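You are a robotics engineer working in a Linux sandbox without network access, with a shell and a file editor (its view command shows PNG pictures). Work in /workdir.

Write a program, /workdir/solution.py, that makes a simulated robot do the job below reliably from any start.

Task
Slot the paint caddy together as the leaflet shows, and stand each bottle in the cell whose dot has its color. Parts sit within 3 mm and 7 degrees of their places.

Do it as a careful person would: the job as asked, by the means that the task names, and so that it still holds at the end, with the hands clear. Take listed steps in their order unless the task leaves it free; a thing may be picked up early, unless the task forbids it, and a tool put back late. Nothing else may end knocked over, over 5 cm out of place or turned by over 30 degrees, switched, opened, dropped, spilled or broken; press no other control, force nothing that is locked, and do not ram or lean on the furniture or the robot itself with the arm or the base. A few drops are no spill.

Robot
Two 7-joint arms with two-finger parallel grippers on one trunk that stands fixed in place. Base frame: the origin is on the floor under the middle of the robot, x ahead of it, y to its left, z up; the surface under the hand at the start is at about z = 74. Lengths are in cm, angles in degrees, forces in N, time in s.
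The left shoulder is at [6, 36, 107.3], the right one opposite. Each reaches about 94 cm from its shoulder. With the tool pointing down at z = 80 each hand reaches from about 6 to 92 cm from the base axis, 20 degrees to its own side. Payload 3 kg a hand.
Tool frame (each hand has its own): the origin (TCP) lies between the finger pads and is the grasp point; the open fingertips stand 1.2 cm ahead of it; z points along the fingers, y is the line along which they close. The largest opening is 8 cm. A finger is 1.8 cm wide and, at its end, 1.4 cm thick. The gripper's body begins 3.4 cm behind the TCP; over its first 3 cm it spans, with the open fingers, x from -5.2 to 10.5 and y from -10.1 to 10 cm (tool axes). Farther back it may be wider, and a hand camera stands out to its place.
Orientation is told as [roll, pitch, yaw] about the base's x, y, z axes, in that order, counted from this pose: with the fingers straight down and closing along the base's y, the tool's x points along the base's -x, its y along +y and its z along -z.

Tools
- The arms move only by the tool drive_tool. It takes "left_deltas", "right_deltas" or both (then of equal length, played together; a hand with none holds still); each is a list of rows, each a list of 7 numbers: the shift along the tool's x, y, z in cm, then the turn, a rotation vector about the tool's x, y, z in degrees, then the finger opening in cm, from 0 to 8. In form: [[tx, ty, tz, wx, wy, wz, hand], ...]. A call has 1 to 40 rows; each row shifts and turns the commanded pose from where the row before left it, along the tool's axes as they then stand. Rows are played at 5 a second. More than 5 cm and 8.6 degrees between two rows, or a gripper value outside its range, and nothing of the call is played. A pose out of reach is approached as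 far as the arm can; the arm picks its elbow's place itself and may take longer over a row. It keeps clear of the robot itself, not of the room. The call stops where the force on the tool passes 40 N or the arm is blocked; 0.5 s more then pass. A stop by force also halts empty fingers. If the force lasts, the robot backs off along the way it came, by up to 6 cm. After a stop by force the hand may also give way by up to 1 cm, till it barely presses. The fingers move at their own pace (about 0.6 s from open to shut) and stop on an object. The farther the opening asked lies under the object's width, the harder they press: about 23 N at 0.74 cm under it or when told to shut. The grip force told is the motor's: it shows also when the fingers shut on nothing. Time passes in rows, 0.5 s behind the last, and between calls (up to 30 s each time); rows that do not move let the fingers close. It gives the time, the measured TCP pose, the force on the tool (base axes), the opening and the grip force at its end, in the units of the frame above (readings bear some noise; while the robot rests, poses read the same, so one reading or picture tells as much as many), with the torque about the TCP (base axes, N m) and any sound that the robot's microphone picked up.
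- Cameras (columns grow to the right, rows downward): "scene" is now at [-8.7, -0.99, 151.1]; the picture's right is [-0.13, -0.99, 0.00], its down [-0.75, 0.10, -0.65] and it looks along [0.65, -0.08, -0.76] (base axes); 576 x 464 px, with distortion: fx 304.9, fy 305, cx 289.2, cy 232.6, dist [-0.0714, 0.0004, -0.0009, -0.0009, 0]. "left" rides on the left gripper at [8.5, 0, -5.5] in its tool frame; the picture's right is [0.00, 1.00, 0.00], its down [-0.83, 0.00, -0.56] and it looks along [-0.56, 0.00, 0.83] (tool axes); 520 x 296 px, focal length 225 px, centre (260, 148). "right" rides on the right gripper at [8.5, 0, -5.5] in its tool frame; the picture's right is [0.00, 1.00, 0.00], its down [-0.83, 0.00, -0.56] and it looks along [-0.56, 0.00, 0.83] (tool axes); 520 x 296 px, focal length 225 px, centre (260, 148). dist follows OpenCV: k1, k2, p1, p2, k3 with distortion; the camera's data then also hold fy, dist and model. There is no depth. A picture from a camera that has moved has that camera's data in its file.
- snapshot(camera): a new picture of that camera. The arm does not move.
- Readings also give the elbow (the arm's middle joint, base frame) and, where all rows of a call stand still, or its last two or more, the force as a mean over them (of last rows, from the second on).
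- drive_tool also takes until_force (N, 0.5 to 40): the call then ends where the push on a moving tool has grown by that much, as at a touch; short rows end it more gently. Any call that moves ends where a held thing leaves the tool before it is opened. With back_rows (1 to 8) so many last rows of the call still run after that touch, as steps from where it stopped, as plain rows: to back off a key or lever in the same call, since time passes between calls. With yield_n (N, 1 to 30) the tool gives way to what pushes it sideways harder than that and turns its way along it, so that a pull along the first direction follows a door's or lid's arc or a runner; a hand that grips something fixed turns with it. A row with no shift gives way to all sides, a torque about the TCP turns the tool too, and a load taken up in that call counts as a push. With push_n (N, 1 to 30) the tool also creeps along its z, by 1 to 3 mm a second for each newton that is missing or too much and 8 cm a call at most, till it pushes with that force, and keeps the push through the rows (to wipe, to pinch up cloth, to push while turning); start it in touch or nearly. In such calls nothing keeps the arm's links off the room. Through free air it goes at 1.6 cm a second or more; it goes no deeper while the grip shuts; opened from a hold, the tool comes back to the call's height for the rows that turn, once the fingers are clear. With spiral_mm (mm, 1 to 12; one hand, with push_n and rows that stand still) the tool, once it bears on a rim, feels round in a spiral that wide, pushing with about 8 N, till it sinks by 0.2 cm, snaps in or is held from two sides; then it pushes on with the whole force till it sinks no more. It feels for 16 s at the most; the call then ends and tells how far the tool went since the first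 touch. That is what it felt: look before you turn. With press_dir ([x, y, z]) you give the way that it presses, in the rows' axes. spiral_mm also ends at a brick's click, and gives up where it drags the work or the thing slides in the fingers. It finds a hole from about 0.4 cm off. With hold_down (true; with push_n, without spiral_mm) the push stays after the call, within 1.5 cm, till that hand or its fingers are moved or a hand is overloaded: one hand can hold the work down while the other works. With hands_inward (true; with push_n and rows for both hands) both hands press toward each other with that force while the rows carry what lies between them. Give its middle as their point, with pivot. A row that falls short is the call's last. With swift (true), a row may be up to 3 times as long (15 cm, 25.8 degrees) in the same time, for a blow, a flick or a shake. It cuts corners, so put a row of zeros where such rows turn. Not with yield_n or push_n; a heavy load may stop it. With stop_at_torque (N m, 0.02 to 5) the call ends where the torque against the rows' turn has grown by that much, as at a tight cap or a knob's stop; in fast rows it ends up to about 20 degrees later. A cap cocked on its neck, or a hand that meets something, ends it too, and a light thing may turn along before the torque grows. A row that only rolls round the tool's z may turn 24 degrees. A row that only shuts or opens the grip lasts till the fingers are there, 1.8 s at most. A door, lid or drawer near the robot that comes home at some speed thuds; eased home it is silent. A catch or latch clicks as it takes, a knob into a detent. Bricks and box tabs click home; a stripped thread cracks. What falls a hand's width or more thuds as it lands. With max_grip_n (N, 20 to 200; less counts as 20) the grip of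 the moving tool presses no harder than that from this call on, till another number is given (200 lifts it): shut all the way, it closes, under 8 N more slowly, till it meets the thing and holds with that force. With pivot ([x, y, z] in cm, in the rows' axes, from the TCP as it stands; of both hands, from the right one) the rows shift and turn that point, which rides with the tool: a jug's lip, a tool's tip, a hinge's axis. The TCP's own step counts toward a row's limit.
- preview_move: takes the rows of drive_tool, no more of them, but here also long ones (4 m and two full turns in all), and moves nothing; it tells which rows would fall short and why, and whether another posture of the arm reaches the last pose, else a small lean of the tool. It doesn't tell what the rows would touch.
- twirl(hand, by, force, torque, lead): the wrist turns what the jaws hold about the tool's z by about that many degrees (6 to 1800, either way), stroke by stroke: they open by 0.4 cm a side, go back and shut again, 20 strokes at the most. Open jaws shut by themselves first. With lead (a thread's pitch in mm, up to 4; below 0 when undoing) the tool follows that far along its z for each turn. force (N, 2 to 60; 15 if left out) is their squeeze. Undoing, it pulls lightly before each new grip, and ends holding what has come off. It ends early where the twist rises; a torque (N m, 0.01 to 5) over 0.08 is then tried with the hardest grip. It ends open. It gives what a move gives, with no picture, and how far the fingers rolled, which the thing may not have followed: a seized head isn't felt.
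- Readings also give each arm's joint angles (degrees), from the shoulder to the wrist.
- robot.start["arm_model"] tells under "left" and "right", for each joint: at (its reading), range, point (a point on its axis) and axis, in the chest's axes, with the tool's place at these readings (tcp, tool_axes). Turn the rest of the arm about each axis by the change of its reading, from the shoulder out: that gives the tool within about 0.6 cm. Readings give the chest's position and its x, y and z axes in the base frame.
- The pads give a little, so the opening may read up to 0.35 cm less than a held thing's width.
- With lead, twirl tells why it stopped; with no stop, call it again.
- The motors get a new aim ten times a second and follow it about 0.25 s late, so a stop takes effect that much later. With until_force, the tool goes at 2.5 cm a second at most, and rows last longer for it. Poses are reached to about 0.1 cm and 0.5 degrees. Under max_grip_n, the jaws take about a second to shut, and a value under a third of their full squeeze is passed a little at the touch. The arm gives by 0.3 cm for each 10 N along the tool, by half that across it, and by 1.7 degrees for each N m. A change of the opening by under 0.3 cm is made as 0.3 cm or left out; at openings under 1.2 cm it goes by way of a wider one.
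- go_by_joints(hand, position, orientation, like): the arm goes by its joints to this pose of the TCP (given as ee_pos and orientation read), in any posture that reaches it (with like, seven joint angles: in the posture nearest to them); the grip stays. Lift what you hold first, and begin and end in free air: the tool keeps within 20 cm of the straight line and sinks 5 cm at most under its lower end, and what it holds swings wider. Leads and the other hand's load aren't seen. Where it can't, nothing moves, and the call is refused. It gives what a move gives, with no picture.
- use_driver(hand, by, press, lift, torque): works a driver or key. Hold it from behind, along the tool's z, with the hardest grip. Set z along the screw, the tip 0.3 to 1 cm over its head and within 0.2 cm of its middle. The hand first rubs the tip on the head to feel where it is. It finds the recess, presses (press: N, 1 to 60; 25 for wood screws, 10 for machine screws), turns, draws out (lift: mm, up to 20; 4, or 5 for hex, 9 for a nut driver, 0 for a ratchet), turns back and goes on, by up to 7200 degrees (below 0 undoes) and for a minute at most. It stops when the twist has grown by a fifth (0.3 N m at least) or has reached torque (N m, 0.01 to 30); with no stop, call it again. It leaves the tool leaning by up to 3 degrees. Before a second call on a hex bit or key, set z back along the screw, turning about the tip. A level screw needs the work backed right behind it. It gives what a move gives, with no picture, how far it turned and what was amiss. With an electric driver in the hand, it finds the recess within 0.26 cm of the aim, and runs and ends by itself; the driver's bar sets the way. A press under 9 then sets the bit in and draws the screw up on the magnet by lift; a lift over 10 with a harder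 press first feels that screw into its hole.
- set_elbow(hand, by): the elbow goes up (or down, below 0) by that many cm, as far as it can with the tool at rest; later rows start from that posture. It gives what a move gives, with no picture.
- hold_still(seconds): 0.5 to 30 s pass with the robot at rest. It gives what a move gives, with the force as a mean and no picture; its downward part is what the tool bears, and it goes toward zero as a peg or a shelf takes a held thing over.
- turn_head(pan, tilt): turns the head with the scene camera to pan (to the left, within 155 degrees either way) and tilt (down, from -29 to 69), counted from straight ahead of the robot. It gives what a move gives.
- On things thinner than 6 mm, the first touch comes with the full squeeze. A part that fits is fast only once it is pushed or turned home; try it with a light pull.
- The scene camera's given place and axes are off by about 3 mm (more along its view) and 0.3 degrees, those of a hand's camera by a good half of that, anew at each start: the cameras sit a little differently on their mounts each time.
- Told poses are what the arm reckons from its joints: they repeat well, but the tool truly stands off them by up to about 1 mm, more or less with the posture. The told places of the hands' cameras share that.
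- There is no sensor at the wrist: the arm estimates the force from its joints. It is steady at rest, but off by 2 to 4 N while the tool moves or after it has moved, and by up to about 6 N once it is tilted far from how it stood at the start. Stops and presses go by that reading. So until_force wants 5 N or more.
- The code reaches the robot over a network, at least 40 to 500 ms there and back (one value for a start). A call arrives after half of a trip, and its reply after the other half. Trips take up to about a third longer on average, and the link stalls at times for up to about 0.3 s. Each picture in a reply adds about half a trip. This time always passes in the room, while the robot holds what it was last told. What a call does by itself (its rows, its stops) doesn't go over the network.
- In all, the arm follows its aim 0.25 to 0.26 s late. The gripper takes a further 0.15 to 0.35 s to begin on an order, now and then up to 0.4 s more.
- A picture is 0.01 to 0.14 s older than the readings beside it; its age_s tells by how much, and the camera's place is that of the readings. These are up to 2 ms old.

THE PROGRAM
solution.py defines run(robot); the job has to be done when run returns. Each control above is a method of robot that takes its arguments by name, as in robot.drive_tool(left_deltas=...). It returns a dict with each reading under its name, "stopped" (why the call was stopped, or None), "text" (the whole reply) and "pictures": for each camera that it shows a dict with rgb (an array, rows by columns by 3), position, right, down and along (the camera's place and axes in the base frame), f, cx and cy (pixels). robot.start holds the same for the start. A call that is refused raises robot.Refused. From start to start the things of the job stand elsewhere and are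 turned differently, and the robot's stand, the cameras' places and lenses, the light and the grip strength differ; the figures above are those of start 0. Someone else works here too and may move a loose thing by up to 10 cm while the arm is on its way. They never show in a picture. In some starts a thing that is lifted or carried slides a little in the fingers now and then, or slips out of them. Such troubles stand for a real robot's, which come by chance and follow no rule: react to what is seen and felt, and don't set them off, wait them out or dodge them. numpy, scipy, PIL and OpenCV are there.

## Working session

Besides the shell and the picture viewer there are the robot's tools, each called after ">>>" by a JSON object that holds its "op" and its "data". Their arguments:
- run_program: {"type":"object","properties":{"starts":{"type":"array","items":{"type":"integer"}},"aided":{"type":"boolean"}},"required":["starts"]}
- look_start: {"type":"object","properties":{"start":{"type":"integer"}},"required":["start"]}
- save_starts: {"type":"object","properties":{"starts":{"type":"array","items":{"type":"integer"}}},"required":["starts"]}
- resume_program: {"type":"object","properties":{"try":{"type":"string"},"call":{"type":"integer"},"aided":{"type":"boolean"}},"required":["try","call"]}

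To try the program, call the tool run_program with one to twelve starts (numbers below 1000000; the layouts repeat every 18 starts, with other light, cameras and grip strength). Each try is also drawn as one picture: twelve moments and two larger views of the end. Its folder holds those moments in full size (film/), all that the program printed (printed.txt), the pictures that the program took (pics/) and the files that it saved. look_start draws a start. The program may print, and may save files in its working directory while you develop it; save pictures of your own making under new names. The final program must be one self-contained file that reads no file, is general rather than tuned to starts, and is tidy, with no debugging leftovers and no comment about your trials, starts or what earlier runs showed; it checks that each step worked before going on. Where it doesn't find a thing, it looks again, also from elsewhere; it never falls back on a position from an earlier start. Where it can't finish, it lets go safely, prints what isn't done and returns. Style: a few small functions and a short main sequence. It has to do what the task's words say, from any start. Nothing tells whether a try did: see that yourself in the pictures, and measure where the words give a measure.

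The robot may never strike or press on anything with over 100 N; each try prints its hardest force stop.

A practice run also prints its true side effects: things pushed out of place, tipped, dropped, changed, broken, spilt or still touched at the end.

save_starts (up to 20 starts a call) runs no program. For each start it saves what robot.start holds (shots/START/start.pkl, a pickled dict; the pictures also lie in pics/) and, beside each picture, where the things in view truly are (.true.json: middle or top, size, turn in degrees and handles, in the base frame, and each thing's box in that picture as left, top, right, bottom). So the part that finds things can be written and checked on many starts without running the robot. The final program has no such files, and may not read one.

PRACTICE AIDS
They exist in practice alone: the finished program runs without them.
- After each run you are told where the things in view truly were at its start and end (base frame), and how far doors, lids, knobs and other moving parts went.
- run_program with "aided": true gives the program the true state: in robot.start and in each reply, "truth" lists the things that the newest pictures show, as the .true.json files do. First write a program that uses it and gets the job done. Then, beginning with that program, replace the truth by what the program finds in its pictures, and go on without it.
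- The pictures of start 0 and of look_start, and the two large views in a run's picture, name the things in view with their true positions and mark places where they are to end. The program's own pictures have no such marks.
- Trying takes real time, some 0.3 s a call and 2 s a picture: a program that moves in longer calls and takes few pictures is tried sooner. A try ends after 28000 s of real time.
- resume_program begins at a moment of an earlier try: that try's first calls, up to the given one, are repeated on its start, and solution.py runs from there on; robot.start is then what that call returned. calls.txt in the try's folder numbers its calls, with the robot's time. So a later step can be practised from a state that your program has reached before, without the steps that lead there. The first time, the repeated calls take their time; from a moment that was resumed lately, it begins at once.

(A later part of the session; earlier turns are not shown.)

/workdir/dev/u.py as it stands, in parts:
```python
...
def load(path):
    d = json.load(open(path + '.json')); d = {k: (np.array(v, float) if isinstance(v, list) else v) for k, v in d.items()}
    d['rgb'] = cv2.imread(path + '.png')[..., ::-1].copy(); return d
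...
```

```bash
cd /workdir; python3 - <<'E'
import pickle
s=pickle.load(open('shots/0/start.pkl','rb'))
print(s['arm_model']['right'])
E
grep -E "TAKE|TROUBLE|push|down" runs/015_start65/notes.txt | cut -c1-170 | head -60
```

```text
{'at': [7.61, 3.98, 5.05, 126.4, -0.47, 49.57, 12.94], 'range': [[-164.0, 164.0], [-99.0, 99.0], [-164.0, 164.0], [6.0, 174.0], [-164.0, 164.0], [-33.0, 179.0], [-209.0, 119.0]], 'point': [[6.0, -36.0, 0.0], [6.0, -36.0, 0.0], [8.18, -35.71, 31.52], [16.21, -33.9, 30.95], [49.94, -26.21, 12.37], [49.94, -26.21, 12.37], [58.53, -24.24, 1.68]], 'axis': [[0.0, 0.0, 1.0], [-0.1325, 0.9912, 0.0], [0.0689, 0.0092, 0.9976], [-0.219, 0.9757, 0.0061], [0.7425, 0.1707, -0.6477], [-0.2242, 0.9745, -0.0001], [0.001, 0.0001, -1.0]], 'slides': [False, False, False, False, False, False, False], 'tcp': [58.54, -24.24, -8.32], 'tool_axes': [[-1.0, -0.0003, -0.001], [-0.0003, 1.0, 0.0001], [0.001, 0.0001, -1.0]]}
[39 80] TAKE bottle  [-11.79  -8.73   3.5 ] right cost 7.1 grip [ 0.  0.  9.  0. -0.  0.] 2.5 pick [-0.  0.  0. 90.] put [ 0. -0.  0. 60.] 74.9
[50 131]   down 0 True left 0.04
[52 134] TAKE bottle  [ -2.96 -22.     3.46] right cost 8.0 grip [ 0.  0.  9.  0. -0.  0.] 2.5 pick [-0. -0.  0. 30.] put [ 0. -0.  0. 60.] 74.9
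[63 152]   down 0 True left 0.04
[65 155] TAKE divider  [-7.74 18.53  1.44] left cost 3.9 grip [-2.  0.  5.  0. -0.  0.] 0.6 pick [-0.  0.  0.  0.] put [ 0.  0. -0.  0.] 75.5
[80 185]   push [0 0 0] True left 0.40 [-0.7, 1.2, 0.0]
[86 190]   push [0 0 0] True left 0.47 [-0.9, 0.9, -0.1]
[92 196]   push [0.   0.07 0.  ] True left 0.54 [-0.7, 0.3, 0.2]
[98 201]   push [ 0.   -0.07  0.  ] True left 0.52 [-2.0, 1.2, 0.1]
[104 207]   push [0.12 0.   0.  ] True left 0.51 [-1.0, 1.8, -0.8]
[110 213]   push [-0.12  0.    0.  ] True left 0.57 [-1.1, 1.9, -0.5]
[112 214] TROUBLE the divider does not go into its place
[120 233]   down 0 True left 1.22
[123 237]   down 0.12 True left 1.35
[126 241]   down -0.12 True left 1.22
[129 245]   down 0.24 True left 1.29
[132 249]   down -0.24 True left 1.26
[135 254]   down 0.36 True left 1.31
[138 258]   down -0.36 True left 1.26
[141 262]   down 0 True left 1.22
[168 309] TAKE divider  [-7.74 18.49  1.46] left cost 4.0 grip [  0.   0.   5.   0. -12.   0.] 0.6 pick [  0. -12.   0.   0.] put [  0. -12.   0.   0.] 75.5
[183 341]   push [0 0 0] True left 0.60 [-1.8, 2.4, 0.6]
[189 347]   push [0 0 0] True left 0.61 [-0.7, 1.9, 0.5]
[195 352]   push [0.   0.07 0.  ] True left 0.74 [-1.5, 1.1, 0.5]
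[201 357]   push [ 0.   -0.07  0.  ] True left 0.77 [-0.7, 1.9, 1.2]
[207 362]   push [0.12 0.   0.  ] True left 0.67 [-0.4, 1.8, -0.3]
[213 368]   push [-0.12  0.    0.  ] True left 0.70 [-1.5, 1.6, 0.2]
[215 369] TROUBLE the divider does not go into its place
[223 387]   down 0 True left 1.63
[226 392]   down 0.12 True left 0.26
[251 436] TAKE divider  [ 7.2  18.66  1.41] left cost 4.2 grip [  0.   0.   5.   0. -12.   0.] 0.6 pick [  0. -12.   0.   0.] put [  0. -12.   0.   0.] 75.5
[265 466]   push [0 0 0] True left 0.01 [-2.0, 2.5, 0.5]
[269 471] TAKE divider  [-7.42 18.52  1.41] left cost 3.7 grip [ 0.  0.  5.  0. -0.  0.] 0.6 pick [-0.  0.  0.  0.] put [-0.  0.  0.  1.] 75.5
[282 494]   push [0 0 0] True left 0.01 [-0.7, 0.9, 0.3]
[286 498] TAKE divider  [-7.79 22.97  1.45] left cost 3.9 grip [ 0.  0.  5.  0. -0.  0.] 0.6 pick [-0.  0.  0.  0.] put [  -0.    0.    0. -179.] 75.5
[301 533]   push [0 0 0] True left 0.01 [-0.6, 1.6, -0.4]
[305 538] TAKE divider  [ 7.07 23.09  1.39] left cost 4.1 grip [ 0.  0.  5.  0. -0.  0.] 0.6 pick [-0.  0.  0.  0.] put [   0.    0.   -0. -179.] 75.5
[320 576]   push [0 0 0] True left 0.74 [-0.5, 0.7, -0.4]
[326 581]   push [0 0 0] True left 0.53 [-0.4, 1.8, -0.4]
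[332 586]   push [0.   0.07 0.  ] True left 0.61 [-0.2, 1.2, 0.1]
[338 592]   push [ 0.   -0.07  0.  ] True left 0.45 [-1.2, 1.6, -0.7]
[344 597]   push [0.12 0.   0.  ] True left 0.61 [-0.8, 0.7, 0.4]
[350 603]   push [-0.12  0.    0.  ] False left -0.30 [0.5, 1.6, 5.9]
[354 608] TAKE divider  [ 6.76 27.64  1.45] left cost 3.7 grip [ 0.  0.  5.  0. -0.  0.] 0.6 pick [ 0.  0. -0.  0.] put [ 0.  0. -0.  1.] 75.5
[367 634]   push [0 0 0] True left -0.01 [-1.1, 0.8, 0.3]
[371 638] TAKE divider  [-8.16 27.56  1.42] left cost 3.4 grip [ 0.  0.  5.  0. -0.  0.] 0.6 pick [ 0.  0. -0.  0.] put [ 0. -0.  0.  1.] 75.5
[384 659]   push [0 0 0] True left -0.01 [-1.3, 1.2, 1.0]
[388 664] TAKE side  [-0.   32.08  1.04] left cost 5.1 grip [-9.  0.  4.  0. -0.  0.] 0.6 pick [-0.  0.  0.  0.] put [  0.  -0.   0. -89.] 76.3
[402 694]   push [0 0 0] True left 0.05 [-0.2, 1.6, 0.4]
[406 699] TAKE side  [-0.05 36.54  1.03] left cost 4.0 grip [ 4.  0.  4.  0. -0.  0.] 0.6 pick [-0.  0.  0.  0.] put [  0.   0.  -0. -89.] 76.3
[420 730]   push [0 0 0] False left -0.30 [-1.7, 1.8, 4.0]
[424 734] TAKE handle  [12.69 -3.09  5.86] left cost 8.3 grip [ -4.   0.  14.   0. -24.   0.] 0.6 pick [-24.  -0.   0. -90.] put [-24.  -0.   0. -89.] 76.3
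[437 757]   push [0 0 0] False left -0.30 [-0.9, 2.2, 4.8]
[441 762] TAKE bottle  [-12.44   1.76   3.54] left cost 3.6 grip [ 0.  0.  9.  0. 12.  0.] 2.5 pick [ 12.  -0.   0. -90.] put [   0.  -12.    0. -179.] 76.2
[454 788]   push [0 0 0] False left -0.30 [-0.7, 2.0, 3.5]
[456 791] TAKE bottle  [  3.68 -18.94   3.35] right cost 4.4 grip [ 0.  0.  9.  0. -0.  0.] 2.5 pick [ 0. -0.  0. 60.] put [  0.   0.  -0. -29.] 77.0
[470 824]   push [0 0 0] False left 0.00 [-1.6, 1.5, 1.4]
[472 826] TAKE bottle  [-10.38 -18.7    3.47] left cost 7.3 grip [ 0.  0.  9.  0. -0.  0.] 2.5 pick [  0.   0.  -0. -90.] put [-0. -0.  0.  1.] 78.4
[486 858]   push [0 0 0] False left 0.00 [0.3, 1.6, -0.9]
[488 860] TAKE bottle  [ -2.35 -23.77   3.37] right cost 7.6 grip [ 0.  0.  9.  0. -0.  0.] 2.5 pick [-0.  0.  0. 60.] put [ 0. -0.  0.  1.] 78.5
```

```bash
cd /workdir; sed -n '1,6p' runs/015_start65/notes.txt | cut -c1-170; sed -n '/^\[65 /,/^\[98 /p;/^\[168 /,/^\[189 /p;/^\[251 /,/^\[267 /p;/^\[305 /,/^\[326 /p' runs/015_start65/notes.txt | cut -c1-170 
```

```text
[4 4] base [69.45  5.21 76.13  0.    0.    0.25] 0.9433367443409703
[11 23] mount [-0.08  0.05  0.17  0.05  0.04  0.04] base [69.46  4.95 76.3   0.    0.    0.01] 0.980494951917462
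[18 42] mount [ 0.14 -0.03 -0.26 -0.12 -0.21 -0.09] base [69.37  5.14 76.3   0.    0.    0.23] 0.9659002025124706
[39 80]   caddy [ 0.06 -0.17 -0.01  0.    0.1  -0.16] 0.86 n 5771
[39 80] loose 
[39 80] seats 
[65 155] TAKE divider  [-7.74 18.53  1.44] left cost 3.9 grip [-2.  0.  5.  0. -0.  0.] 0.6 pick [-0.  0.  0.  0.] put [ 0.  0. -0.  0.] 75.5
[68 163]   seen [ 0.29  0.23  0.04  0.    0.   -2.11] 0.42 err [0.28 0.23 0.07] tilt 0
[72 168]   grip [ 0.01 -0.05  0.01 -0.07 -0.    0.19] 0.52 err [0.26 0.11 0.11] tilt 1
[76 180]   caddy [-0.06  0.16  0.02  0.07  0.06  0.12] 0.97 n 531
[76 180]   track [0.32 0.  ] [-0.01  0.06 -0.3  -0.11 -0.33 -0.11] 0.38 0.68 err [ 0.29  0.11 -0.18] tilt 0
[78 182]   caddy [-0.02 -0.01  0.02  0.05  0.02  0.01] 0.96 n 492
[78 182]   track [0.4 0. ] [ 0.    0.05 -0.37 -0.14 -0.02 -0.12] 0.27 0.64 err [ 0.3   0.17 -0.26] tilt 1
[80 185]   push [0 0 0] True left 0.40 [-0.7, 1.2, 0.0]
[82 186]   caddy [0.02 0.03 0.   0.08 0.07 0.03] 0.97 n 497
[82 186]   track [0.24 0.  ] [-0.01  0.06 -0.21 -0.   -0.29 -0.18] 0.28 0.69 err [ 0.3   0.11 -0.14] tilt 1
[84 188]   caddy [-0.01 -0.02  0.01  0.05  0.08  0.01] 0.97 n 487
[84 188]   track [0.24 0.  ] [-0.    0.07 -0.21  0.05 -0.29 -0.19] 0.28 0.70 err [ 0.32  0.12 -0.07] tilt 1
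[86 190]   push [0 0 0] True left 0.47 [-0.9, 0.9, -0.1]
[88 192]   caddy [-0.01  0.03  0.03  0.01  0.03 -0.03] 0.97 n 487
[88 192]   track [0.24 1.  ] [-0.09  0.07 -0.22  0.03  0.62 -0.19] 0.30 0.69 err [ 0.27  0.15 -0.08] tilt 3
[90 193]   caddy [ 0.02 -0.01  0.02  0.03  0.03 -0.05] 0.97 n 487
[90 193]   track [0.24 1.  ] [-0.09  0.07 -0.21  0.05  0.6  -0.19] 0.31 0.70 err [ 0.3   0.13 -0.05] tilt 1
[92 196]   push [0.   0.07 0.  ] True left 0.54 [-0.7, 0.3, 0.2]
[94 197]   caddy [ 0.01  0.01  0.02  0.05  0.04 -0.  ] 0.97 n 489
[94 197]   track [0.24 1.  ] [-0.09  0.06 -0.22 -0.08  0.63 -0.17] 0.31 0.66 err [ 0.28  0.16 -0.05] tilt 1
[96 199]   caddy [-0.03 -0.01  0.01  0.02  0.01  0.  ] 0.96 n 488
[96 199]   track [0.24 1.  ] [-0.09  0.06 -0.22 -0.02  0.65 -0.13] 0.31 0.70 err [ 0.3   0.13 -0.04] tilt 1
[98 201]   push [ 0.   -0.07  0.  ] True left 0.52 [-2.0, 1.2, 0.1]
[168 309]   caddy [ 0.07 -0.17 -0.02  0.02  0.08 -0.12] 0.88 n 5773
[168 309] loose h0.67 d0.63 d0.62 d0.57 d0.56 d0.58 s0.75 s0.74 b0.80 b0.81 b0.81 b0.80 b0.77 b0.72 b0.74 b0.66 b0.75 b0.57 d0.60
[168 309] seats 
[168 309] paints [(5, -12, 2), (4, 4, -19), (8, -4, -39), (9, -12, -26), (6, -10, -19), (2, -3, -32), (0, 23, -30), (7, 10, -47), (1, 8, -30), (3, -2, -24)] [0.05 0.13 0.
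[168 309] TAKE divider  [-7.74 18.49  1.46] left cost 4.0 grip [  0.   0.   5.   0. -12.   0.] 0.6 pick [  0. -12.   0.   0.] put [  0. -12.   0.   0.] 75.5
[171 319]   seen [-0.27  0.03  0.16  0.    0.    0.14] 0.53 err [-0.27  0.1   0.19] tilt 0
[175 324]   grip [-0.    0.01 -0.01 -0.05  0.01  0.3 ] 0.56 err [-0.29  0.11  0.16] tilt 1
[179 337]   caddy [-0.07  0.16 -0.    0.04  0.06  0.15] 0.96 n 471
[179 337]   track [0.08 0.  ] [ 0.01  0.04 -0.08  0.18  0.16 -0.28] 0.33 0.57 err [-0.28  0.19  0.04] tilt 0
[181 338]   caddy [-0.    0.01  0.01  0.03  0.02 -0.02] 0.96 n 438
[181 338]   track [0.24 0.  ] [ 0.01  0.03 -0.27  0.13  0.18 -0.31] 0.37 0.61 err [-0.31  0.12 -0.12] tilt 0
[183 341]   push [0 0 0] True left 0.60 [-1.8, 2.4, 0.6]
[185 342]   caddy [-0.01 -0.03  0.01  0.03  0.07  0.09] 0.96 n 441
[185 342]   track [0.24 0.  ] [ 0.01  0.04 -0.26  0.21 -0.05 -0.3 ] 0.34 0.56 err [-0.26  0.13 -0.09] tilt 0
[187 344]   caddy [0.   0.01 0.   0.05 0.05 0.01] 0.96 n 442
[187 344]   track [0.24 0.  ] [ 0.01  0.03 -0.26  0.12 -0.06 -0.32] 0.33 0.59 err [-0.27  0.14 -0.11] tilt 0
[189 347]   push [0 0 0] True left 0.61 [-0.7, 1.9, 0.5]
[251 436]   caddy [ 0.09 -0.15 -0.03  0.02  0.05 -0.11] 0.89 n 5771
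[251 436] loose h0.66 d0.63 d0.61 d0.59 d0.59 d0.58 s0.75 s0.76 b0.81 b0.81 b0.81 b0.80 b0.76 b0.72 b0.75 b0.66 b0.75 b0.56 d0.63
[251 436] seats 
[251 436] paints [(5, -12, 2), (4, 4, -19), (8, -4, -39), (9, -12, -26), (6, -10, -19), (2, -3, -32), (0, 23, -30), (7, 10, -47), (1, 8, -30), (3, -2, -24)] [0.05 0.14 0.
[251 436] TAKE divider  [ 7.2  18.66  1.41] left cost 4.2 grip [  0.   0.   5.   0. -12.   0.] 0.6 pick [  0. -12.   0.   0.] put [  0. -12.   0.   0.] 75.5
[254 446]   seen [-0.03  0.    0.04  0.    0.   -0.06] 0.57 err [-0.04  0.11  0.01] tilt 0
[258 452]   grip [ 0.01  0.01  0.03 -0.28  0.06  0.08] 0.56 err [-0.09  0.18  0.01] tilt 1
[261 462]   caddy [-0.09  0.15 -0.02  0.06  0.06  0.13] 0.97 n 480
[261 462]   track [0. 0.] [ 0.01  0.    0.01  0.03  0.13 -0.05] 0.59 0.77 err [-0.07  0.19 -0.  ] tilt 0
[263 463]   caddy [ 0.   -0.02 -0.01  0.02  0.09  0.02] 0.95 n 436
[263 463]   track [0. 0.] [ 0.01  0.    0.    0.01  0.12 -0.08] 0.59 0.74 err [0.   0.17 0.06] tilt 0
[265 466]   push [0 0 0] True left 0.01 [-2.0, 2.5, 0.5]
[269 471]   caddy [ 0.05 -0.01  0.01 -0.04  0.07  0.13] 0.97 n 598
[269 471]   confirm [ 0. -0.  0.  0.  0.  0.] 0.60
[269 471] TAKE divider  [-7.42 18.52  1.41] left cost 3.7 grip [ 0.  0.  5.  0. -0.  0.] 0.6 pick [-0.  0.  0.  0.] put [-0.  0.  0.  1.] 75.5
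[271 475]   seen [-0.06  0.07  0.01 -0.    0.   -0.11] 0.61 err [-0.13  0.16  0.03] tilt 0
[275 480]   grip [-0.01  0.01  0.02 -0.28 -0.01  0.23] 0.56 err [-0.1   0.13  0.04] tilt 1
[278 489]   caddy [ 0.02 -0.    0.01  0.02  0.13  0.07] 0.94 n 736
[278 489]   track [0. 0.] [-0.    0.01  0.    0.16 -0.03 -0.1 ] 0.64 0.76 err [-0.06  0.11  0.03] tilt 0
[280 490]   caddy [0.   0.01 0.   0.01 0.09 0.  ] 0.95 n 679
[280 490]   track [0. 0.] [-0.    0.    0.    0.03 -0.   -0.09] 0.57 0.73 err [0.01 0.1  0.09] tilt 0
[282 494]   push [0 0 0] True left 0.01 [-0.7, 0.9, 0.3]
[286 498]   caddy [-0.01 -0.01  0.01 -0.05  0.13  0.01] 0.94 n 852
[286 498]   confirm [ 0.  0.  0.  0. -0.  0.] 0.68
[286 498] TAKE divider  [-7.79 22.97  1.45] left cost 3.9 grip [ 0.  0.  5.  0. -0.  0.] 0.6 pick [-0.  0.  0.  0.] put [  -0.    0.    0. -179.] 75.5
[288 502]   seen [-0.03  0.08  0.01  0.    0.    0.07] 0.60 err [-0.06  0.12  0.08] tilt 0
[292 508]   grip [ 0.01  0.   -0.05 -0.29 -0.04 -0.09] 0.56 err [-0.02  0.13  0.08] tilt 0
[297 529]   caddy [ 0.06 -0.08  0.02  0.21  0.3   0.01] 0.93 n 981
[297 529]   track [0. 0.] [ 0.01  0.   -0.02  0.06 -0.01  0.11] 0.59 0.76 err [0.05 0.02 0.02] tilt 1
[299 530]   caddy [ 0.    0.01  0.03  0.24  0.27 -0.03] 0.91 n 911
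[299 530]   track [0. 0.] [ 0.01  0.01 -0.01  0.16 -0.04  0.08] 0.58 0.72 err [0.02 0.12 0.08] tilt 0
[301 533]   push [0 0 0] True left 0.01 [-0.6, 1.6, -0.4]
[305 538]   caddy [0.04 0.01 0.02 0.21 0.28 0.08] 0.92 n 933
[305 538]   caddy [0.04 0.01 0.02 0.21 0.28 0.08] 0.92 n 933
[305 538]   confirm [-0.  0.  0.  0. -0.  0.] 0.65
[305 538]   confirm [-0.  0.  0.  0. -0.  0.] 0.65
[305 538] TAKE divider  [ 7.07 23.09  1.39] left cost 4.1 grip [ 0.  0.  5.  0. -0.  0.] 0.6 pick [-0.  0.  0.  0.] put [   0.    0.   -0. -179.] 75.5
[305 538] TAKE divider  [ 7.07 23.09  1.39] left cost 4.1 grip [ 0.  0.  5.  0. -0.  0.] 0.6 pick [-0.  0.  0.  0.] put [   0.    0.   -0. -179.] 75.5
[307 545]   seen [ 0.03  0.01  0.03  0.    0.   -0.1 ] 0.54 err [-0.04  0.12  0.04] tilt 0
[307 545]   seen [ 0.03  0.01  0.03  0.    0.   -0.1 ] 0.54 err [-0.04  0.12  0.04] tilt 0
[311 550]   grip [-0.01  0.   -0.04 -0.35 -0.06  0.13] 0.56 err [-0.03  0.15  0.07] tilt 1
[311 550]   grip [-0.01  0.   -0.04 -0.35 -0.06  0.13] 0.56 err [-0.03  0.15  0.07] tilt 1
[316 571]   caddy [-0.   -0.03 -0.    0.15  0.29  0.07] 0.89 n 993
[316 571]   caddy [-0.   -0.03 -0.    0.15  0.29  0.07] 0.89 n 993
[316 571]   track [0. 0.] [ 0.    0.01 -0.03  0.17  0.08 -0.06] 0.62 0.73 err [ 0.05  0.08 -0.  ] tilt 1
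[316 571]   track [0. 0.] [ 0.    0.01 -0.03  0.17  0.08 -0.06] 0.62 0.73 err [ 0.05  0.08 -0.  ] tilt 1
[318 573]   caddy [ 0.01  0.01  0.    0.18  0.3  -0.02] 0.87 n 884
[318 573]   caddy [ 0.01  0.01  0.    0.18  0.3  -0.02] 0.87 n 884
[318 573]   track [0. 0.] [ 0.    0.01 -0.03  0.16  0.08 -0.07] 0.57 0.65 err [0.06 0.03 0.  ] tilt 0
[318 573]   track [0. 0.] [ 0.    0.01 -0.03  0.16  0.08 -0.07] 0.57 0.65 err [0.06 0.03 0.  ] tilt 0
[320 576]   push [0 0 0] True left 0.74 [-0.5, 0.7, -0.4]
[320 576]   push [0 0 0] True left 0.74 [-0.5, 0.7, -0.4]
[322 577]   caddy [-0.01 -0.01 -0.01  0.15  0.29 -0.  ] 0.87 n 899
[322 577]   caddy [-0.01 -0.01 -0.01  0.15  0.29 -0.  ] 0.87 n 899
[322 577]   track [ 0. -1.] [ 0.07  0.   -0.    0.05 -0.69 -0.05] 0.63 0.74 err [0.01 0.11 0.04] tilt 1
[322 577]   track [ 0. -1.] [ 0.07  0.   -0.    0.05 -0.69 -0.05] 0.63 0.74 err [0.01 0.11 0.04] tilt 1
[324 578]   caddy [ 0.01  0.01 -0.01  0.17  0.23  0.03] 0.87 n 889
[324 578]   caddy [ 0.01  0.01 -0.01  0.17  0.23  0.03] 0.87 n 889
[324 578]   track [ 0. -1.] [ 0.07  0.01  0.    0.21 -0.73 -0.05] 0.62 0.73 err [-0.03  0.13  0.09] tilt 0
[324 578]   track [ 0. -1.] [ 0.07  0.01  0.    0.21 -0.73 -0.05] 0.62 0.73 err [-0.03  0.13  0.09] tilt 0
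[326 581]   push [0 0 0] True left 0.53 [-0.4, 1.8, -0.4]
[326 581]   push [0 0 0] True left 0.53 [-0.4, 1.8, -0.4]
[328 582]   caddy [ 0.03 -0.01  0.    0.15  0.24 -0.03] 0.87 n 890
[328 582]   track [ 0. -1.] [ 0.07  0.01 -0.02  0.24 -0.62 -0.05] 0.62 0.76 err [-0.06  0.07  0.  ] tilt 1
[330 584]   caddy [-0.   -0.01 -0.01  0.18  0.23  0.  ] 0.88 n 885
[330 584]   track [ 0. -1.] [ 0.08  0.01 -0.03  0.22 -0.61 -0.07] 0.61 0.75 err [ 0.02  0.07 -0.03] tilt 1
[332 586]   push [0.   0.07 0.  ] True left 0.61 [-0.2, 1.2, 0.1]
[334 588]   caddy [ 0.1   0.05  0.01  0.18  0.25 -0.11] 0.87 n 878
[334 588]   track [0. 0.] [ 0.    0.01 -0.01  0.18  0.05 -0.07] 0.57 0.66 err [0.08 0.06 0.07] tilt 1
[336 589]   caddy [-0.03 -0.03  0.01  0.18  0.28 -0.  ] 0.87 n 893
[336 589]   track [0. 0.] [ 0.01  0.02  0.    0.24 -0.04 -0.03] 0.61 0.67 err [0.04 0.02 0.07] tilt 0
[338 592]   push [ 0.   -0.07  0.  ] True left 0.45 [-1.2, 1.6, -0.7]
[340 593]   caddy [ 0.07 -0.02 -0.03  0.18  0.26 -0.06] 0.87 n 906
[340 593]   track [0. 0.] [ 0.   -0.   -0.    0.04  0.15  0.02] 0.64 0.74 err [-0.03  0.02 -0.02] tilt 0
[342 594]   caddy [ 0.01  0.01  0.01  0.17  0.25 -0.02] 0.89 n 886
[342 594]   track [0. 0.] [ 0.    0.01 -0.02  0.22  0.19 -0.05] 0.63 0.67 err [0.04 0.04 0.09] tilt 0
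[344 597]   push [0.12 0.   0.  ] True left 0.61 [-0.8, 0.7, 0.4]
[346 598]   caddy [ 0.14 -0.04  0.    0.16  0.26  0.06] 0.87 n 896
[346 598]   track [0. 0.] [-0.    0.01 -0.01  0.17  0.24 -0.1 ] 0.63 0.69 err [0.03 0.09 0.03] tilt 0
[348 600]   caddy [-0.01 -0.03 -0.01  0.18  0.26  0.  ] 0.88 n 890
[348 600]   track [0. 0.] [-0.    0.01 -0.01  0.17  0.23 -0.07] 0.62 0.72 err [0.01 0.02 0.02] tilt 0
[350 603]   push [-0.12  0.    0.  ] False left -0.30 [0.5, 1.6, 5.9]
[354 608]   caddy [-0.02  0.02 -0.02  0.16  0.25  0.03] 0.91 n 842
[354 608]   confirm [ 0. -0. -0.  0.  0.  0.] 0.58
[354 608] TAKE divider  [ 6.76 27.64  1.45] left cost 3.7 grip [ 0.  0.  5.  0. -0.  0.] 0.6 pick [ 0.  0. -0.  0.] put [ 0.  0. -0.  1.] 75.5
[356 615]   seen [ 0.02  0.01 -0.02  0.    0.    0.11] 0.55 err [-0.06  0.12  0.02] tilt 0
[360 620]   grip [ 0.02  0.01 -0.03 -0.31 -0.04  0.13] 0.56 err [-0.01  0.14  0.03] tilt 0
[363 629]   caddy [-0.05  0.03  0.03 -0.03 -0.01  0.06] 0.86 n 871
[363 629]   track [0. 0.] [ 0.01  0.01 -0.    0.07 -0.06 -0.04] 0.64 0.76 err [0.02 0.1  0.05] tilt 0
[365 630]   caddy [ 0.03  0.02  0.02 -0.02 -0.08  0.04] 0.86 n 746
[365 630]   track [0. 0.] [ 0.01 -0.01 -0.02 -0.02  0.02 -0.08] 0.52 0.68 err [0.05 0.15 0.06] tilt 1
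[367 634]   push [0 0 0] True left -0.01 [-1.1, 0.8, 0.3]
[371 638]   caddy [-0.02 -0.04  0.04  0.03 -0.18  0.04] 0.89 n 734
[371 638]   confirm [ 0.  0.  0.  0. -0. -0.] 0.64
[371 638] TAKE divider  [-8.16 27.56  1.42] left cost 3.4 grip [ 0.  0.  5.  0. -0.  0.] 0.6 pick [ 0.  0. -0.  0.] put [ 0. -0.  0.  1.] 75.5
[373 641]   seen [-0.    0.07  0.01 -0.   -0.   -0.08] 0.59 err [-0.05  0.11  0.07] tilt 0
[377 646]   grip [ 0.01  0.01  0.02 -0.23  0.05  0.24] 0.56 err [-0.03  0.14  0.04] tilt 0
[380 654]   caddy [ 0.01  0.02  0.03  0.16 -0.13  0.11] 0.82 n 747
[380 654]   track [0. 0.] [-0.    0.01  0.01  0.13 -0.01 -0.07] 0.65 0.79 err [-0.    0.12  0.07] tilt 0
[382 656]   caddy [-0.01 -0.    0.02  0.14 -0.11 -0.03] 0.78 n 605
[382 656]   track [0. 0.] [ 0.    0.01  0.    0.07 -0.02 -0.1 ] 0.57 0.73 err [-0.06  0.17  0.03] tilt 0
[384 659]   push [0 0 0] True left -0.01 [-1.3, 1.2, 1.0]
[388 664]   caddy [ 0.01 -0.    0.01  0.16 -0.09 -0.02] 0.83 n 601
[388 664]   confirm [ 0. -0.  0. -0. -0.  0.] 0.55
[388 664] TAKE side  [-0.   32.08  1.04] left cost 5.1 grip [-9.  0.  4.  0. -0.  0.] 0.6 pick [-0.  0.  0.  0.] put [  0.  -0.   0. -89.] 76.3
[390 667]   seen [ 0.03  0.07 -0.01  0.    0.    0.01] 0.52 err [-0.05  0.14  0.04] tilt 0
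[394 672]   grip [-0.    0.04  0.   -0.14  0.    0.14] 0.56 err [0.01 0.18 0.1 ] tilt 0
[398 687]   caddy [ 0.02 -0.03  0.05  0.05  0.11 -0.2 ] 0.79 n 825
[398 687]   track [0.08 0.  ] [-0.   -0.01 -0.09 -0.04 -0.18 -0.01] 0.54 0.72 err [ 0.09  0.11 -0.01] tilt 1
[400 688]   caddy [ 0.    0.02  0.05  0.1   0.17 -0.01] 0.81 n 740
[400 688]   track [0. 0.] [0.02 0.   0.02 0.01 0.18 0.01] 0.46 0.70 err [0.05 0.04 0.13] tilt 0
[402 694]   push [0 0 0] True left 0.05 [-0.2, 1.6, 0.4]
[406 699]   caddy [0.01 0.04 0.03 0.13 0.11 0.2 ] 0.78 n 739
[406 699]   confirm [0. 0. 0. 0. 0. 0.] 0.61
[406 699] TAKE side  [-0.05 36.54  1.03] left cost 4.0 grip [ 4.  0.  4.  0. -0.  0.] 0.6 pick [-0.  0.  0.  0.] put [  0.   0.  -0. -89.] 76.3
[408 704]   seen [ 0.03 -0.01  0.    0.    0.   -0.02] 0.59 err [-0.07  0.06  0.06] tilt 0
[412 709]   grip [-0.    0.01  0.   -0.03  0.01  0.19] 0.56 err [-0.05  0.07  0.06] tilt 0
[416 722]   caddy [-0.04  0.04  0.01  0.01  0.09  0.02] 0.85 n 806
[416 722]   track [-0.08  0.  ] [-0.    0.    0.05 -0.01 -0.01 -0.04] 0.55 0.76 err [0.05 0.14 0.06] tilt 0
[418 724]   caddy [-0.02 -0.01  0.    0.02  0.13 -0.02] 0.84 n 794
[418 724]   track [0.16 0.  ] [-0.   -0.   -0.12  0.01  0.06 -0.03] 0.52 0.69 err [-0.01  0.17 -0.07] tilt 0
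[420 730]   push [0 0 0] False left -0.30 [-1.7, 1.8, 4.0]
[424 734]   caddy [ 0.02  0.05  0.02  0.13  0.23 -0.  ] 0.84 n 803
[424 734]   confirm [-0.    0.    0.1  -0.    0.46 -0.  ] 0.67
[424 734] TAKE handle  [12.69 -3.09  5.86] left cost 8.3 grip [ -4.   0.  14.   0. -24.   0.] 0.6 pick [-24.  -0.   0. -90.] put [-24.  -0.   0. -89.] 76.3
[426 737]   seen [-0.22 -0.13  0.02 -0.    0.   -0.15] 0.71 err [-0.03  0.23  0.01] tilt 0
[430 743]   grip [ 0.    0.02 -0.01 -0.06  0.05  0.08] 0.58 err [0.07 0.19 0.01] tilt 0
[433 750]   caddy [-0.06 -0.1  -0.01 -0.05  0.18 -0.16] 0.84 n 965
[433 750]   track [0. 0.] [ 0.   -0.   -0.   -0.03  0.    0.  ] 0.67 0.83 err [ 0.01  0.27 -0.03] tilt 0
[435 751]   caddy [ 0.02 -0.02 -0.01 -0.05  0.28 -0.04] 0.86 n 1056
[435 751]   track [0. 0.] [ 0.    0.   -0.    0.01  0.01 -0.02] 0.68 0.85 err [-0.01  0.2  -0.01] tilt 0
[437 757]   push [0 0 0] False left -0.30 [-0.9, 2.2, 4.8]
[441 762]   caddy [ 0.01 -0.2  -0.07 -0.06  0.11  0.05] 0.73 n 754
[441 762]   confirm [ 0.  0. -0.  0.  0.  0.] 0.58
[441 762] TAKE bottle  [-12.44   1.76   3.54] left cost 3.6 grip [ 0.  0.  9.  0. 12.  0.] 2.5 pick [ 12.  -0.   0. -90.] put [   0.  -12.    0. -179.] 76.2
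[443 766]   seen [-0.02  0.2   0.13  0.    0.   -0.  ] 0.64 err [0.03 0.16 0.01] tilt 0
[447 771]   grip [-0.03  0.05  0.06  0.13 -0.08 -0.  ] 2.47 err [0.02 0.2  0.04] tilt 0
[450 781]   caddy [0.05 0.11 0.05 0.27 0.29 0.09] 0.76 n 1749
[450 781]   track [-0.08  0.  ] [-0.01  0.02  0.05  0.11 -0.22  0.  ] 0.77 0.86 err [0.13 0.1  0.04] tilt 1
[452 782]   caddy [-0.02  0.02  0.06  0.24  0.41  0.01] 0.70 n 1439
[452 782]   track [-0.08  0.  ] [-0.   -0.    0.05 -0.01 -0.3  -0.  ] 0.71 0.86 err [0.14 0.09 0.05] tilt 0
[454 788]   push [0 0 0] False left -0.30 [-0.7, 2.0, 3.5]
[456 791] TAKE bottle  [  3.68 -18.94   3.35] right cost 4.4 grip [ 0.  0.  9.  0. -0.  0.] 2.5 pick [ 0. -0.  0. 60.] put [  0.   0.  -0. -29.] 77.0
[459 803]   seen [-0.09 -0.12  0.15  0.   -0.   -0.  ] 0.69 
[463 808]   grip [-0.03  0.    0.02 -0.08  0.03  0.  ] 2.47 
[466 817]   caddy [-0.03 -0.24  0.05  0.05 -0.07 -0.07] 0.71 n 711
[466 817]   track [0.08 0.  ] [-0.02 -0.02 -0.07 -0.09 -0.59 -0.  ] 0.72 0.78 
[468 819]   caddy [ 0.04 -0.02  0.01 -0.05 -0.17 -0.12] 0.65 n 810
[468 819]   track [0.16 0.  ] [-0.01 -0.01 -0.08 -0.01 -0.56 -0.  ] 0.68 0.72 
[470 824]   push [0 0 0] False left 0.00 [-1.6, 1.5, 1.4]
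[472 826] TAKE bottle  [-10.38 -18.7    3.47] left cost 7.3 grip [ 0.  0.  9.  0. -0.  0.] 2.5 pick [  0.   0.  -0. -90.] put [-0. -0.  0.  1.] 78.4
[475 837]   seen [ 0.03  0.25  0.19  0.    0.   -0.  ] 0.65 err [0.07 0.22 0.08] tilt 0
[479 842]   grip [-0.03 -0.04  0.01 -0.12  0.02  0.  ] 2.47 err [0.12 0.16 0.15] tilt 0
[482 852]   caddy [-0.01  0.18  0.11  0.04 -0.01  0.22] 0.72 n 1325
[482 852]   track [0.16 0.  ] [-0.03 -0.04 -0.1  -0.52 -0.19 -0.  ] 0.73 0.80 err [-0.11  0.09  0.02] tilt 1
[484 853]   caddy [ 0.01 -0.02  0.11  0.08 -0.18  0.05] 0.72 n 1335
[484 853]   track [0.16 0.  ] [-0.03 -0.04 -0.1  -0.5  -0.19 -0.  ] 0.73 0.77 err [-0.05  0.13  0.06] tilt 0
[486 858]   push [0 0 0] False left 0.00 [0.3, 1.6, -0.9]
[488 860] TAKE bottle  [ -2.35 -23.77   3.37] right cost 7.6 grip [ 0.  0.  9.  0. -0.  0.] 2.5 pick [-0.  0.  0. 60.] put [ 0. -0.  0.  1.] 78.5
[491 869]   seen [-0.13 -0.01  0.13 -0.    0.   -0.  ] 0.53 
[495 874]   grip [-0.03 -0.06  0.03 -0.2  -0.04  0.  ] 2.47 
[498 882]   caddy [ 0.03 -0.18 -0.01 -0.06 -0.18 -0.3 ] 0.59 n 1420
[498 882]   track [0.16 0.  ] [-0.    0.01 -0.13 -0.14  0.17  0.  ] 0.38 0.56 
[500 884]   caddy [ 0.01  0.03 -0.05  0.22 -0.13  0.02] 0.63 n 1478
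[500 884]   track [0.56 0.  ] [-0.01  0.02 -0.55 -0.06 -0.16 -0.  ] 0.30 0.35 
[502 888]   push [0 0 0] False left 0.00 [-1.2, 1.2, 1.1]
[504 891] TAKE bottle  [-12.03 -26.13   3.52] right cost 3.5 grip [ 0.  0.  9.  0. 12.  0.] 2.5 pick [-12.   0.   0.  90.] put [  0. -12.   0. 181.] 76.2
[506 895]   seen [-0.02 -0.08  0.14  0.    0.   -0.  ] 0.68 err [ 0.03 -0.13  0.01] tilt 0
[510 900]   grip [-0.09 -0.02 -0.03 -0.12 -0.16  0.  ] 2.47 err [ 0.03 -0.17  0.02] tilt 0
[513 910]   caddy [ 0.03 -0.    0.13  0.22 -0.01  0.01] 0.60 n 1893
[513 910]   track [0. 0.] [-0.01 -0.    0.02 -0.04 -0.05 -0.  ] 0.72 0.79 err [ 0.2  -0.02  0.1 ] tilt 0
[515 912]   caddy [-0.04 -0.01  0.17  0.36  0.17 -0.02] 0.63 n 1549
[515 912]   track [0. 0.] [-0.    0.02  0.02  0.06 -0.08  0.  ] 0.69 0.83 err [ 0.18 -0.12  0.05] tilt 0
[517 917]   push [0 0 0] False left -0.30 [-0.8, 0.7, 4.9]
[519 920] TAKE bottle  [ -3.41 -31.83   3.31] right cost 9.1 grip [ 0.  0.  9.  0. -0.  0.] 2.5 pick [ 0.  0. -0. 60.] put [ 0.  0. -0.  1.] 78.6
[521 926]   seen [-0.07 -0.11  0.11  0.   -0.   -0.  ] 0.60 
[525 932]   grip [-0.04 -0.01 -0.   -0.1  -0.21  0.  ] 2.5 
[528 940]   caddy [-0.01  0.    0.05  0.22 -0.35 -0.09] 0.56 n 1248
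[528 940]   track [0. 0.] [-0.    0.01  0.01  0.02 -0.14  0.  ] 0.63 0.74 
[530 942]   caddy [ 0.02  0.03  0.01  0.22 -0.38  0.05] 0.59 n 1489
[530 942]   track [0. 0.] [-0.01  0.    0.03 -0.   -0.34  0.  ] 0.54 0.75 
[532 946]   push [0 0 0] False left 0.00 [-1.0, -0.5, 0.8]
[534 949] TAKE bottle  [ -4.62 -38.36   3.44] right cost 7.2 grip [ 0.  0.  9.  0. -0.  0.] 2.5 pick [ 0.  0. -0. 60.] put [ 0. -0.  0.  1.] 78.4
[536 954]   seen [-0.05 -0.12  0.14  0.   -0.   -0.  ] 0.67 err [ 0.01 -0.17 -0.  ] tilt 0
[540 959]   grip [-0.02  0.06 -0.    0.35 -0.19 -0.  ] 2.47 err [ 0.02 -0.25 -0.01] tilt 1
[543 968]   caddy [-0.02  0.03  0.    0.44 -0.14  0.13] 0.70 n 1478
[543 968]   track [0. 0.] [-0.    0.08  0.02  0.48 -0.19  0.  ] 0.76 0.82 err [-0.11 -0.06 -0.02] tilt 1
[545 970]   caddy [-0.    0.    0.02  0.41 -0.17 -0.02] 0.68 n 1481
[545 970]   track [0. 0.] [ 0.    0.07  0.02  0.4  -0.2   0.  ] 0.75 0.81 err [-0.15 -0.07 -0.  ] tilt 1
[547 974]   push [0 0 0] False left 0.00 [-1.4, 0.5, 0.0]
[549 977] TAKE bottle  [ 22.41 -29.55  -0.71] right cost 12.5 grip [ -0.   0.   4. 151.  -0. -98.] 3.4 pick [  1. -24.   0. 182.] put [-24.   0.   0.  90.] 76.6
[551 985]   seen [-0.25 -0.09 -0.17  0.48 -0.   -0.  ] 0.66 err [-0.   -0.14  0.15] tilt 90
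[555 991]   grip [-0.01 -0.01  0.01  0.06 -0.03 -0.  ] 3.31 err [ 0.02 -0.15  0.13] tilt 90
[558 1000]   track [-0.08  0.  ] [-0.08 -0.01  0.01 -0.08  0.06  0.  ] 0.60 0.60 err [ 0.05 -0.    0.2 ] tilt 90
[560 1004]   down 0 True left 0.23
[562 1006] TAKE bottle  [ -6.   -32.     0.28] right cost 8.8 grip [ -0.   0.   7.   0. -50.   0.] 3.4 pick [ 40.  -0.   0. -90.] put [ 25. -43.   0.  30.] 74.9
[564 1014]   seen [-0.13  0.03 -0.04  0.11 -0.   -0.  ] 0.69 err [0.07 0.08 0.13] tilt 90
[568 1020]   grip [ 0.03  0.   -0.05 -0.01 -0.02 -0.  ] 3.31 err [ 0.07 -0.    0.07] tilt 90
[572 1031]   track [0. 0.] [-0.   -0.03 -0.01 -0.12 -0.09 -0.  ] 0.66 0.63 err [-0.11 -0.16 -0.16] tilt 0
[574 1034]   down 0 False left -0.50
[576 1036] TROUBLE the right hand did not get where it should
[602 1086]   caddy [ 0.02  0.08  0.    0.43 -0.08 -0.08] 0.67 n 14124
[602 1086] loose b0.66 b0.75
[602 1086] seats 0.71 0.65 0.57 0.59 0.59 0.61 0.68 0.71 0.57 0.85 0.75 0.89 0.55 0.86 0.70 0.84
[602 1086]   found bottle 0.77 [ -5.5  -32.45   3.56] [-0. -0.  1.] [-0.  1.  0.] err [ 0.05 -0.03 -0.21] tilt 0
[602 1086] accept bottle *0.77 0.76 0.45 0.28
[602 1086] paints [(7, 9, -47), (1, 8, -30), (0, -6, -32)] [0.12 0.08 0.05]
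[602 1086] TAKE bottle  [ -5.92 -32.06   3.39] left cost 8.0 grip [  0.   0.   9.   0. -24.   0.] 2.5 pick [-21. -12.   0. -60.] put [ -12.   21.    0. -149.] 76.4
[605 1102]   seen [-0.07  0.23  0.18 -0.    0.   -0.  ] 0.60 err [-0.02  0.19 -0.03] tilt 0
[609 1107]   grip [ 0.07 -0.02 -0.02 -0.19 -0.12  0.  ] 2.47 err [-0.01  0.25 -0.04] tilt 0
[612 1117]   caddy [-0.01  0.07  0.08  0.19  0.23  0.08] 0.67 n 1583
[612 1117]   track [0. 0.] [ 0.   -0.01  0.03 -0.03 -0.78 -0.  ] 0.71 0.76 err [ 0.16  0.19 -0.01] tilt 0
[614 1119]   caddy [ 0.01 -0.01  0.04  0.23  0.24  0.01] 0.68 n 1555
[614 1119]   track [0. 0.] [ 0.   -0.03  0.03 -0.06 -0.78 -0.  ] 0.73 0.77 err [ 0.21  0.11 -0.02] tilt 1
[616 1125]   push [0 0 0] False left -0.30 [-2.4, 2.2, 3.9]
[618 1128] TAKE bottle  [  9.32 -47.26  -0.57] right cost 5.5 grip [  -0.    0.    4.  127.   -0. -127.] 3.4 pick [-0.  0.  0. 87.] put [  0.   0.  -0. -30.] 76.6
[621 1139]   seen [ 0.05  0.01  0.06  0.15 -0.   -0.  ] 0.58 err [ 0.08 -0.03  0.03] tilt 90
[625 1145]   grip [-0.02 -0.01  0.06  0.17 -0.14 -0.  ] 3.31 err [ 0.01 -0.13  0.1 ] tilt 90
[628 1155]   track [0. 0.] [ 0.01  0.01  0.01  0.06 -0.11  0.  ] 0.73 0.73 err [ 0.06 -0.05  0.1 ] tilt 90
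[630 1159]   down 0 True left 0.16
[632 1162] TAKE bottle  [ -6.   -32.     0.26] right cost 8.1 grip [ -0.   0.   7.   0. -50.   0.] 3.4 pick [-20. -35.   0. 150.] put [ 25. -43.   0.  30.] 74.9
[634 1169]   seen [-0.12  0.03 -0.1   0.48 -0.   -0.  ] 0.69 err [ 0.16 -0.15  0.12] tilt 90
[638 1174]   grip [ 0.   -0.01 -0.   -0.11  0.01 -0.  ] 3.31 err [ 0.09 -0.06  0.15] tilt 90
[642 1186]   track [0.08 0.  ] [-0.01 -0.02 -0.11 -0.15  0.07  0.  ] 0.64 0.66 err [-0.08 -0.2  -0.13] tilt 0
[644 1190]   down 0 True left -0.14
[646 1193] TAKE bottle  [ -6.   -32.     3.56] right cost 6.4 grip [  0.   0.   9.   0. -12.   0.] 2.5 pick [  6. -10.   0.  30.] put [  0. -12.   0.   1.] 78.5
[648 1196]   seen [ 0.12  0.    0.   -0.   -0.   -0.  ] 0.64 err [-0.03 -0.15  0.  ] tilt 0
[652 1202]   grip [ 0.   -0.   -0.05 -0.12 -0.    0.  ] 2.47 err [-0.03 -0.11  0.  ] tilt 0
[655 1210]   caddy [-0.   -0.13  0.06  0.16 -0.05 -0.08] 0.65 n 1562
[655 1210]   track [0. 0.] [-0.02  0.   -0.02  0.09 -0.33  0.  ] 0.78 0.80 err [-0.06 -0.06 -0.03] tilt 0
[657 1212]   caddy [-0.    0.02  0.05  0.12 -0.08 -0.03] 0.63 n 1521
[657 1212]   track [0. 0.] [-0.02  0.01 -0.02  0.12 -0.32  0.  ] 0.79 0.82 err [-0.07 -0.03  0.  ] tilt 0
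[659 1216]   push [0 0 0] False left 0.00 [0.2, 1.7, 1.9]
[661 1219] TROUBLE no bottle can be reached
[687 1271]   caddy [ 0.03  0.03  0.03  0.31 -0.08 -0.01] 0.67 n 14703
[687 1271] loose b0.77
[687 1271] seats 0.72 0.63 0.59 0.58 0.56 0.61 0.70 0.72 0.56 0.86 0.70 0.89 0.60 0.85 0.67 0.82 0.81 0.92
[687 1271] paints [(1, 8, -30)] [0.09]
[687 1271] TAKE bottle FALLEN [  7.65 -29.7    3.49] right cost 2.7 grip [ 0.  0.  9.  0. -0.  0.] 2.5 pick [ 0. -0.  0. 41.] put [ 0. -0.  0. 60.] 74.9
[691 1278]   seen [  0.13   0.08   0.01   0.28  -0.49 -19.69] 0.76 err [-0.02 -0.07 -0.07] tilt 0
[695 1284]   grip [-0.02  0.06  0.04  0.33 -0.77 -0.  ] 2.47 err [-0.08 -0.16  0.01] tilt 0
[698 1288]   track [0. 0.] [-0.    0.01  0.    0.08 -0.05  0.  ] 0.73 0.80 err [-0.05 -0.2   0.04] tilt 1
[700 1292]   down 0 True left 0.07
[724 1339]   caddy [-0.02  0.01  0.03  0.46 -0.13  0.01] 0.66 n 14350
[724 1339] loose b0.76
[724 1339] seats 0.72 0.62 0.57 0.56 0.58 0.58 0.68 0.73 0.53 0.85 0.76 0.89 0.54 0.84 0.68 0.82 0.80 0.92
[724 1339] paints [(1, 4, -30)] [0.09]
[724 1339] TROUBLE no bottle can be reached
[750 1389]   caddy [-0.01  0.    0.04  0.44 -0.09 -0.04] 0.66 n 14711
[750 1389] loose b0.80
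[750 1389] seats 0.71 0.61 0.57 0.57 0.59 0.61 0.69 0.71 0.53 0.85 0.75 0.88 0.56 0.85 0.69 0.81 0.81 0.92
[750 1389] paints [(1, 4, -30)] [0.09]
[750 1389] TAKE bottle FALLEN [  4.13 -29.88   3.45] right cost 2.6 grip [ 0.  0.  9.  0. -0.  0.] 2.5 pick [ 0. -0.  0. 43.] put [ 0. -0.  0. 60.] 74.9
[754 1397]   seen [  0.1    0.09   0.04   0.35  -0.35 -21.83] 0.78 err [ 0.05 -0.04 -0.08] tilt 0
[758 1403]   grip [-0.09  0.06 -0.01  0.28 -0.03 -0.  ] 2.48 err [ 0.03 -0.08 -0.  ] tilt 0
[761 1406]   track [0. 0.] [ 0.    0.01  0.01  0.12 -0.19  0.  ] 0.71 0.80 err [ 0.03 -0.14  0.06] tilt 1
[763 1411]   down 0 True left 0.05
[787 1458]   caddy [ 0.01 -0.    0.02  0.46 -0.2  -0.  ] 0.64 n 14492
[787 1458] loose b0.79
[787 1458] seats 0.71 0.61 0.59 0.57 0.56 0.57 0.69 0.71 0.54 0.85 0.74 0.88 0.53 0.85 0.69 0.81 0.80 0.92
[787 1458] paints [(1, 2, -30)] [0.08]
[787 1458] TROUBLE no bottle can be reached
[813 1508]   caddy [-0.   -0.02  0.03  0.35 -0.15  0.02] 0.66 n 14650
[813 1508] loose b0.80
[813 1508] seats 0.72 0.61 0.59 0.58 0.57 0.59 0.68 0.71 0.54 0.84 0.75 0.89 0.58 0.84 0.67 0.80 0.81 0.92
[813 1508] paints [(1, 2, -30)] [0.08]
[813 1508] TAKE bottle FALLEN [  2.09 -30.02   3.47] right cost 2.5 grip [ 0.  0.  9.  0. -0.  0.] 2.5 pick [ 0. -0.  0. 39.] put [ 0. -0.  0. 60.] 74.9
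[817 1515]   seen [  0.06   0.08   0.04   0.26   0.03 -18.35] 0.75 err [ 0.01 -0.08 -0.05] tilt 0
[821 1520]   grip [-0.02  0.14  0.01  0.86 -0.58 -0.01] 2.47 err [-0.04 -0.16  0.02] tilt 1
[824 1524]   track [0. 0.] [ 0.    0.03  0.    0.16 -0.06  0.  ] 0.66 0.83 err [-0.09 -0.18 -0.02] tilt 0
[826 1528]   down 0 True left 0.06
[850 1575]   caddy [ 0.01  0.02  0.03  0.38 -0.16 -0.04] 0.66 n 14397
[850 1575] loose b0.79
[850 1575] seats 0.71 0.61 0.58 0.57 0.59 0.58 0.67 0.70 0.53 0.85 0.74 0.89 0.55 0.85 0.68 0.81 0.80 0.92
[850 1575] paints [(1, 0, -30)] [0.07]
[850 1575] TROUBLE no bottle can be reached
[876 1625]   caddy [-0.01  0.02  0.01  0.54 -0.07  0.07] 0.66 n 14573
[876 1625] loose b0.80
[876 1625] seats 0.70 0.61 0.59 0.58 0.59 0.60 0.68 0.70 0.54 0.85 0.77 0.88 0.57 0.83 0.68 0.81 0.82 0.91
[876 1625] paints [(1, 0, -30)] [0.09]
[876 1625] TAKE bottle FALLEN [  0.09 -30.01   3.46] right cost 2.4 grip [ 0.  0.  9.  0. -0.  0.] 2.5 pick [ 0. -0.  0. 40.] put [ 0. -0.  0. 60.] 74.9
[880 1632]   seen [  0.11   0.06   0.05   0.25  -0.43 -19.23] 0.74 err [ 0.   -0.12 -0.09] tilt 0
[884 1637]   grip [-0.05  0.05  0.07  0.25 -0.45 -0.  ] 2.48 err [-0.04 -0.19  0.01] tilt 0
[887 1641]   track [0. 0.] [ 0.    0.    0.    0.02 -0.02 -0.  ] 0.70 0.83 err [-0.07 -0.11  0.03] tilt 1
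[889 1645]   down 0 True left 0.07
[913 1692]   caddy [ 0.   -0.01  0.03  0.54 -0.14 -0.02] 0.66 n 14374
[913 1692] loose b0.80
[913 1692] seats 0.71 0.60 0.58 0.59 0.58 0.59 0.69 0.71 0.52 0.83 0.76 0.88 0.55 0.85 0.69 0.80 0.80 0.92
[913 1692] paints [(1, -2, -30)] [0.09]
[913 1692] TROUBLE no bottle can be reached
[939 1742]   caddy [-0.   -0.03  0.05  0.26 -0.15 -0.05] 0.65 n 14621
[939 1742] loose b0.80
[939 1742] seats 0.70 0.58 0.61 0.57 0.56 0.60 0.68 0.71 0.55 0.84 0.72 0.88 0.58 0.85 0.65 0.79 0.81 0.91
[939 1742] paints [(1, -2, -30)] [0.08]
[940 1747] OPEN 1
[940 1747] wall 1046 cpu 85
```

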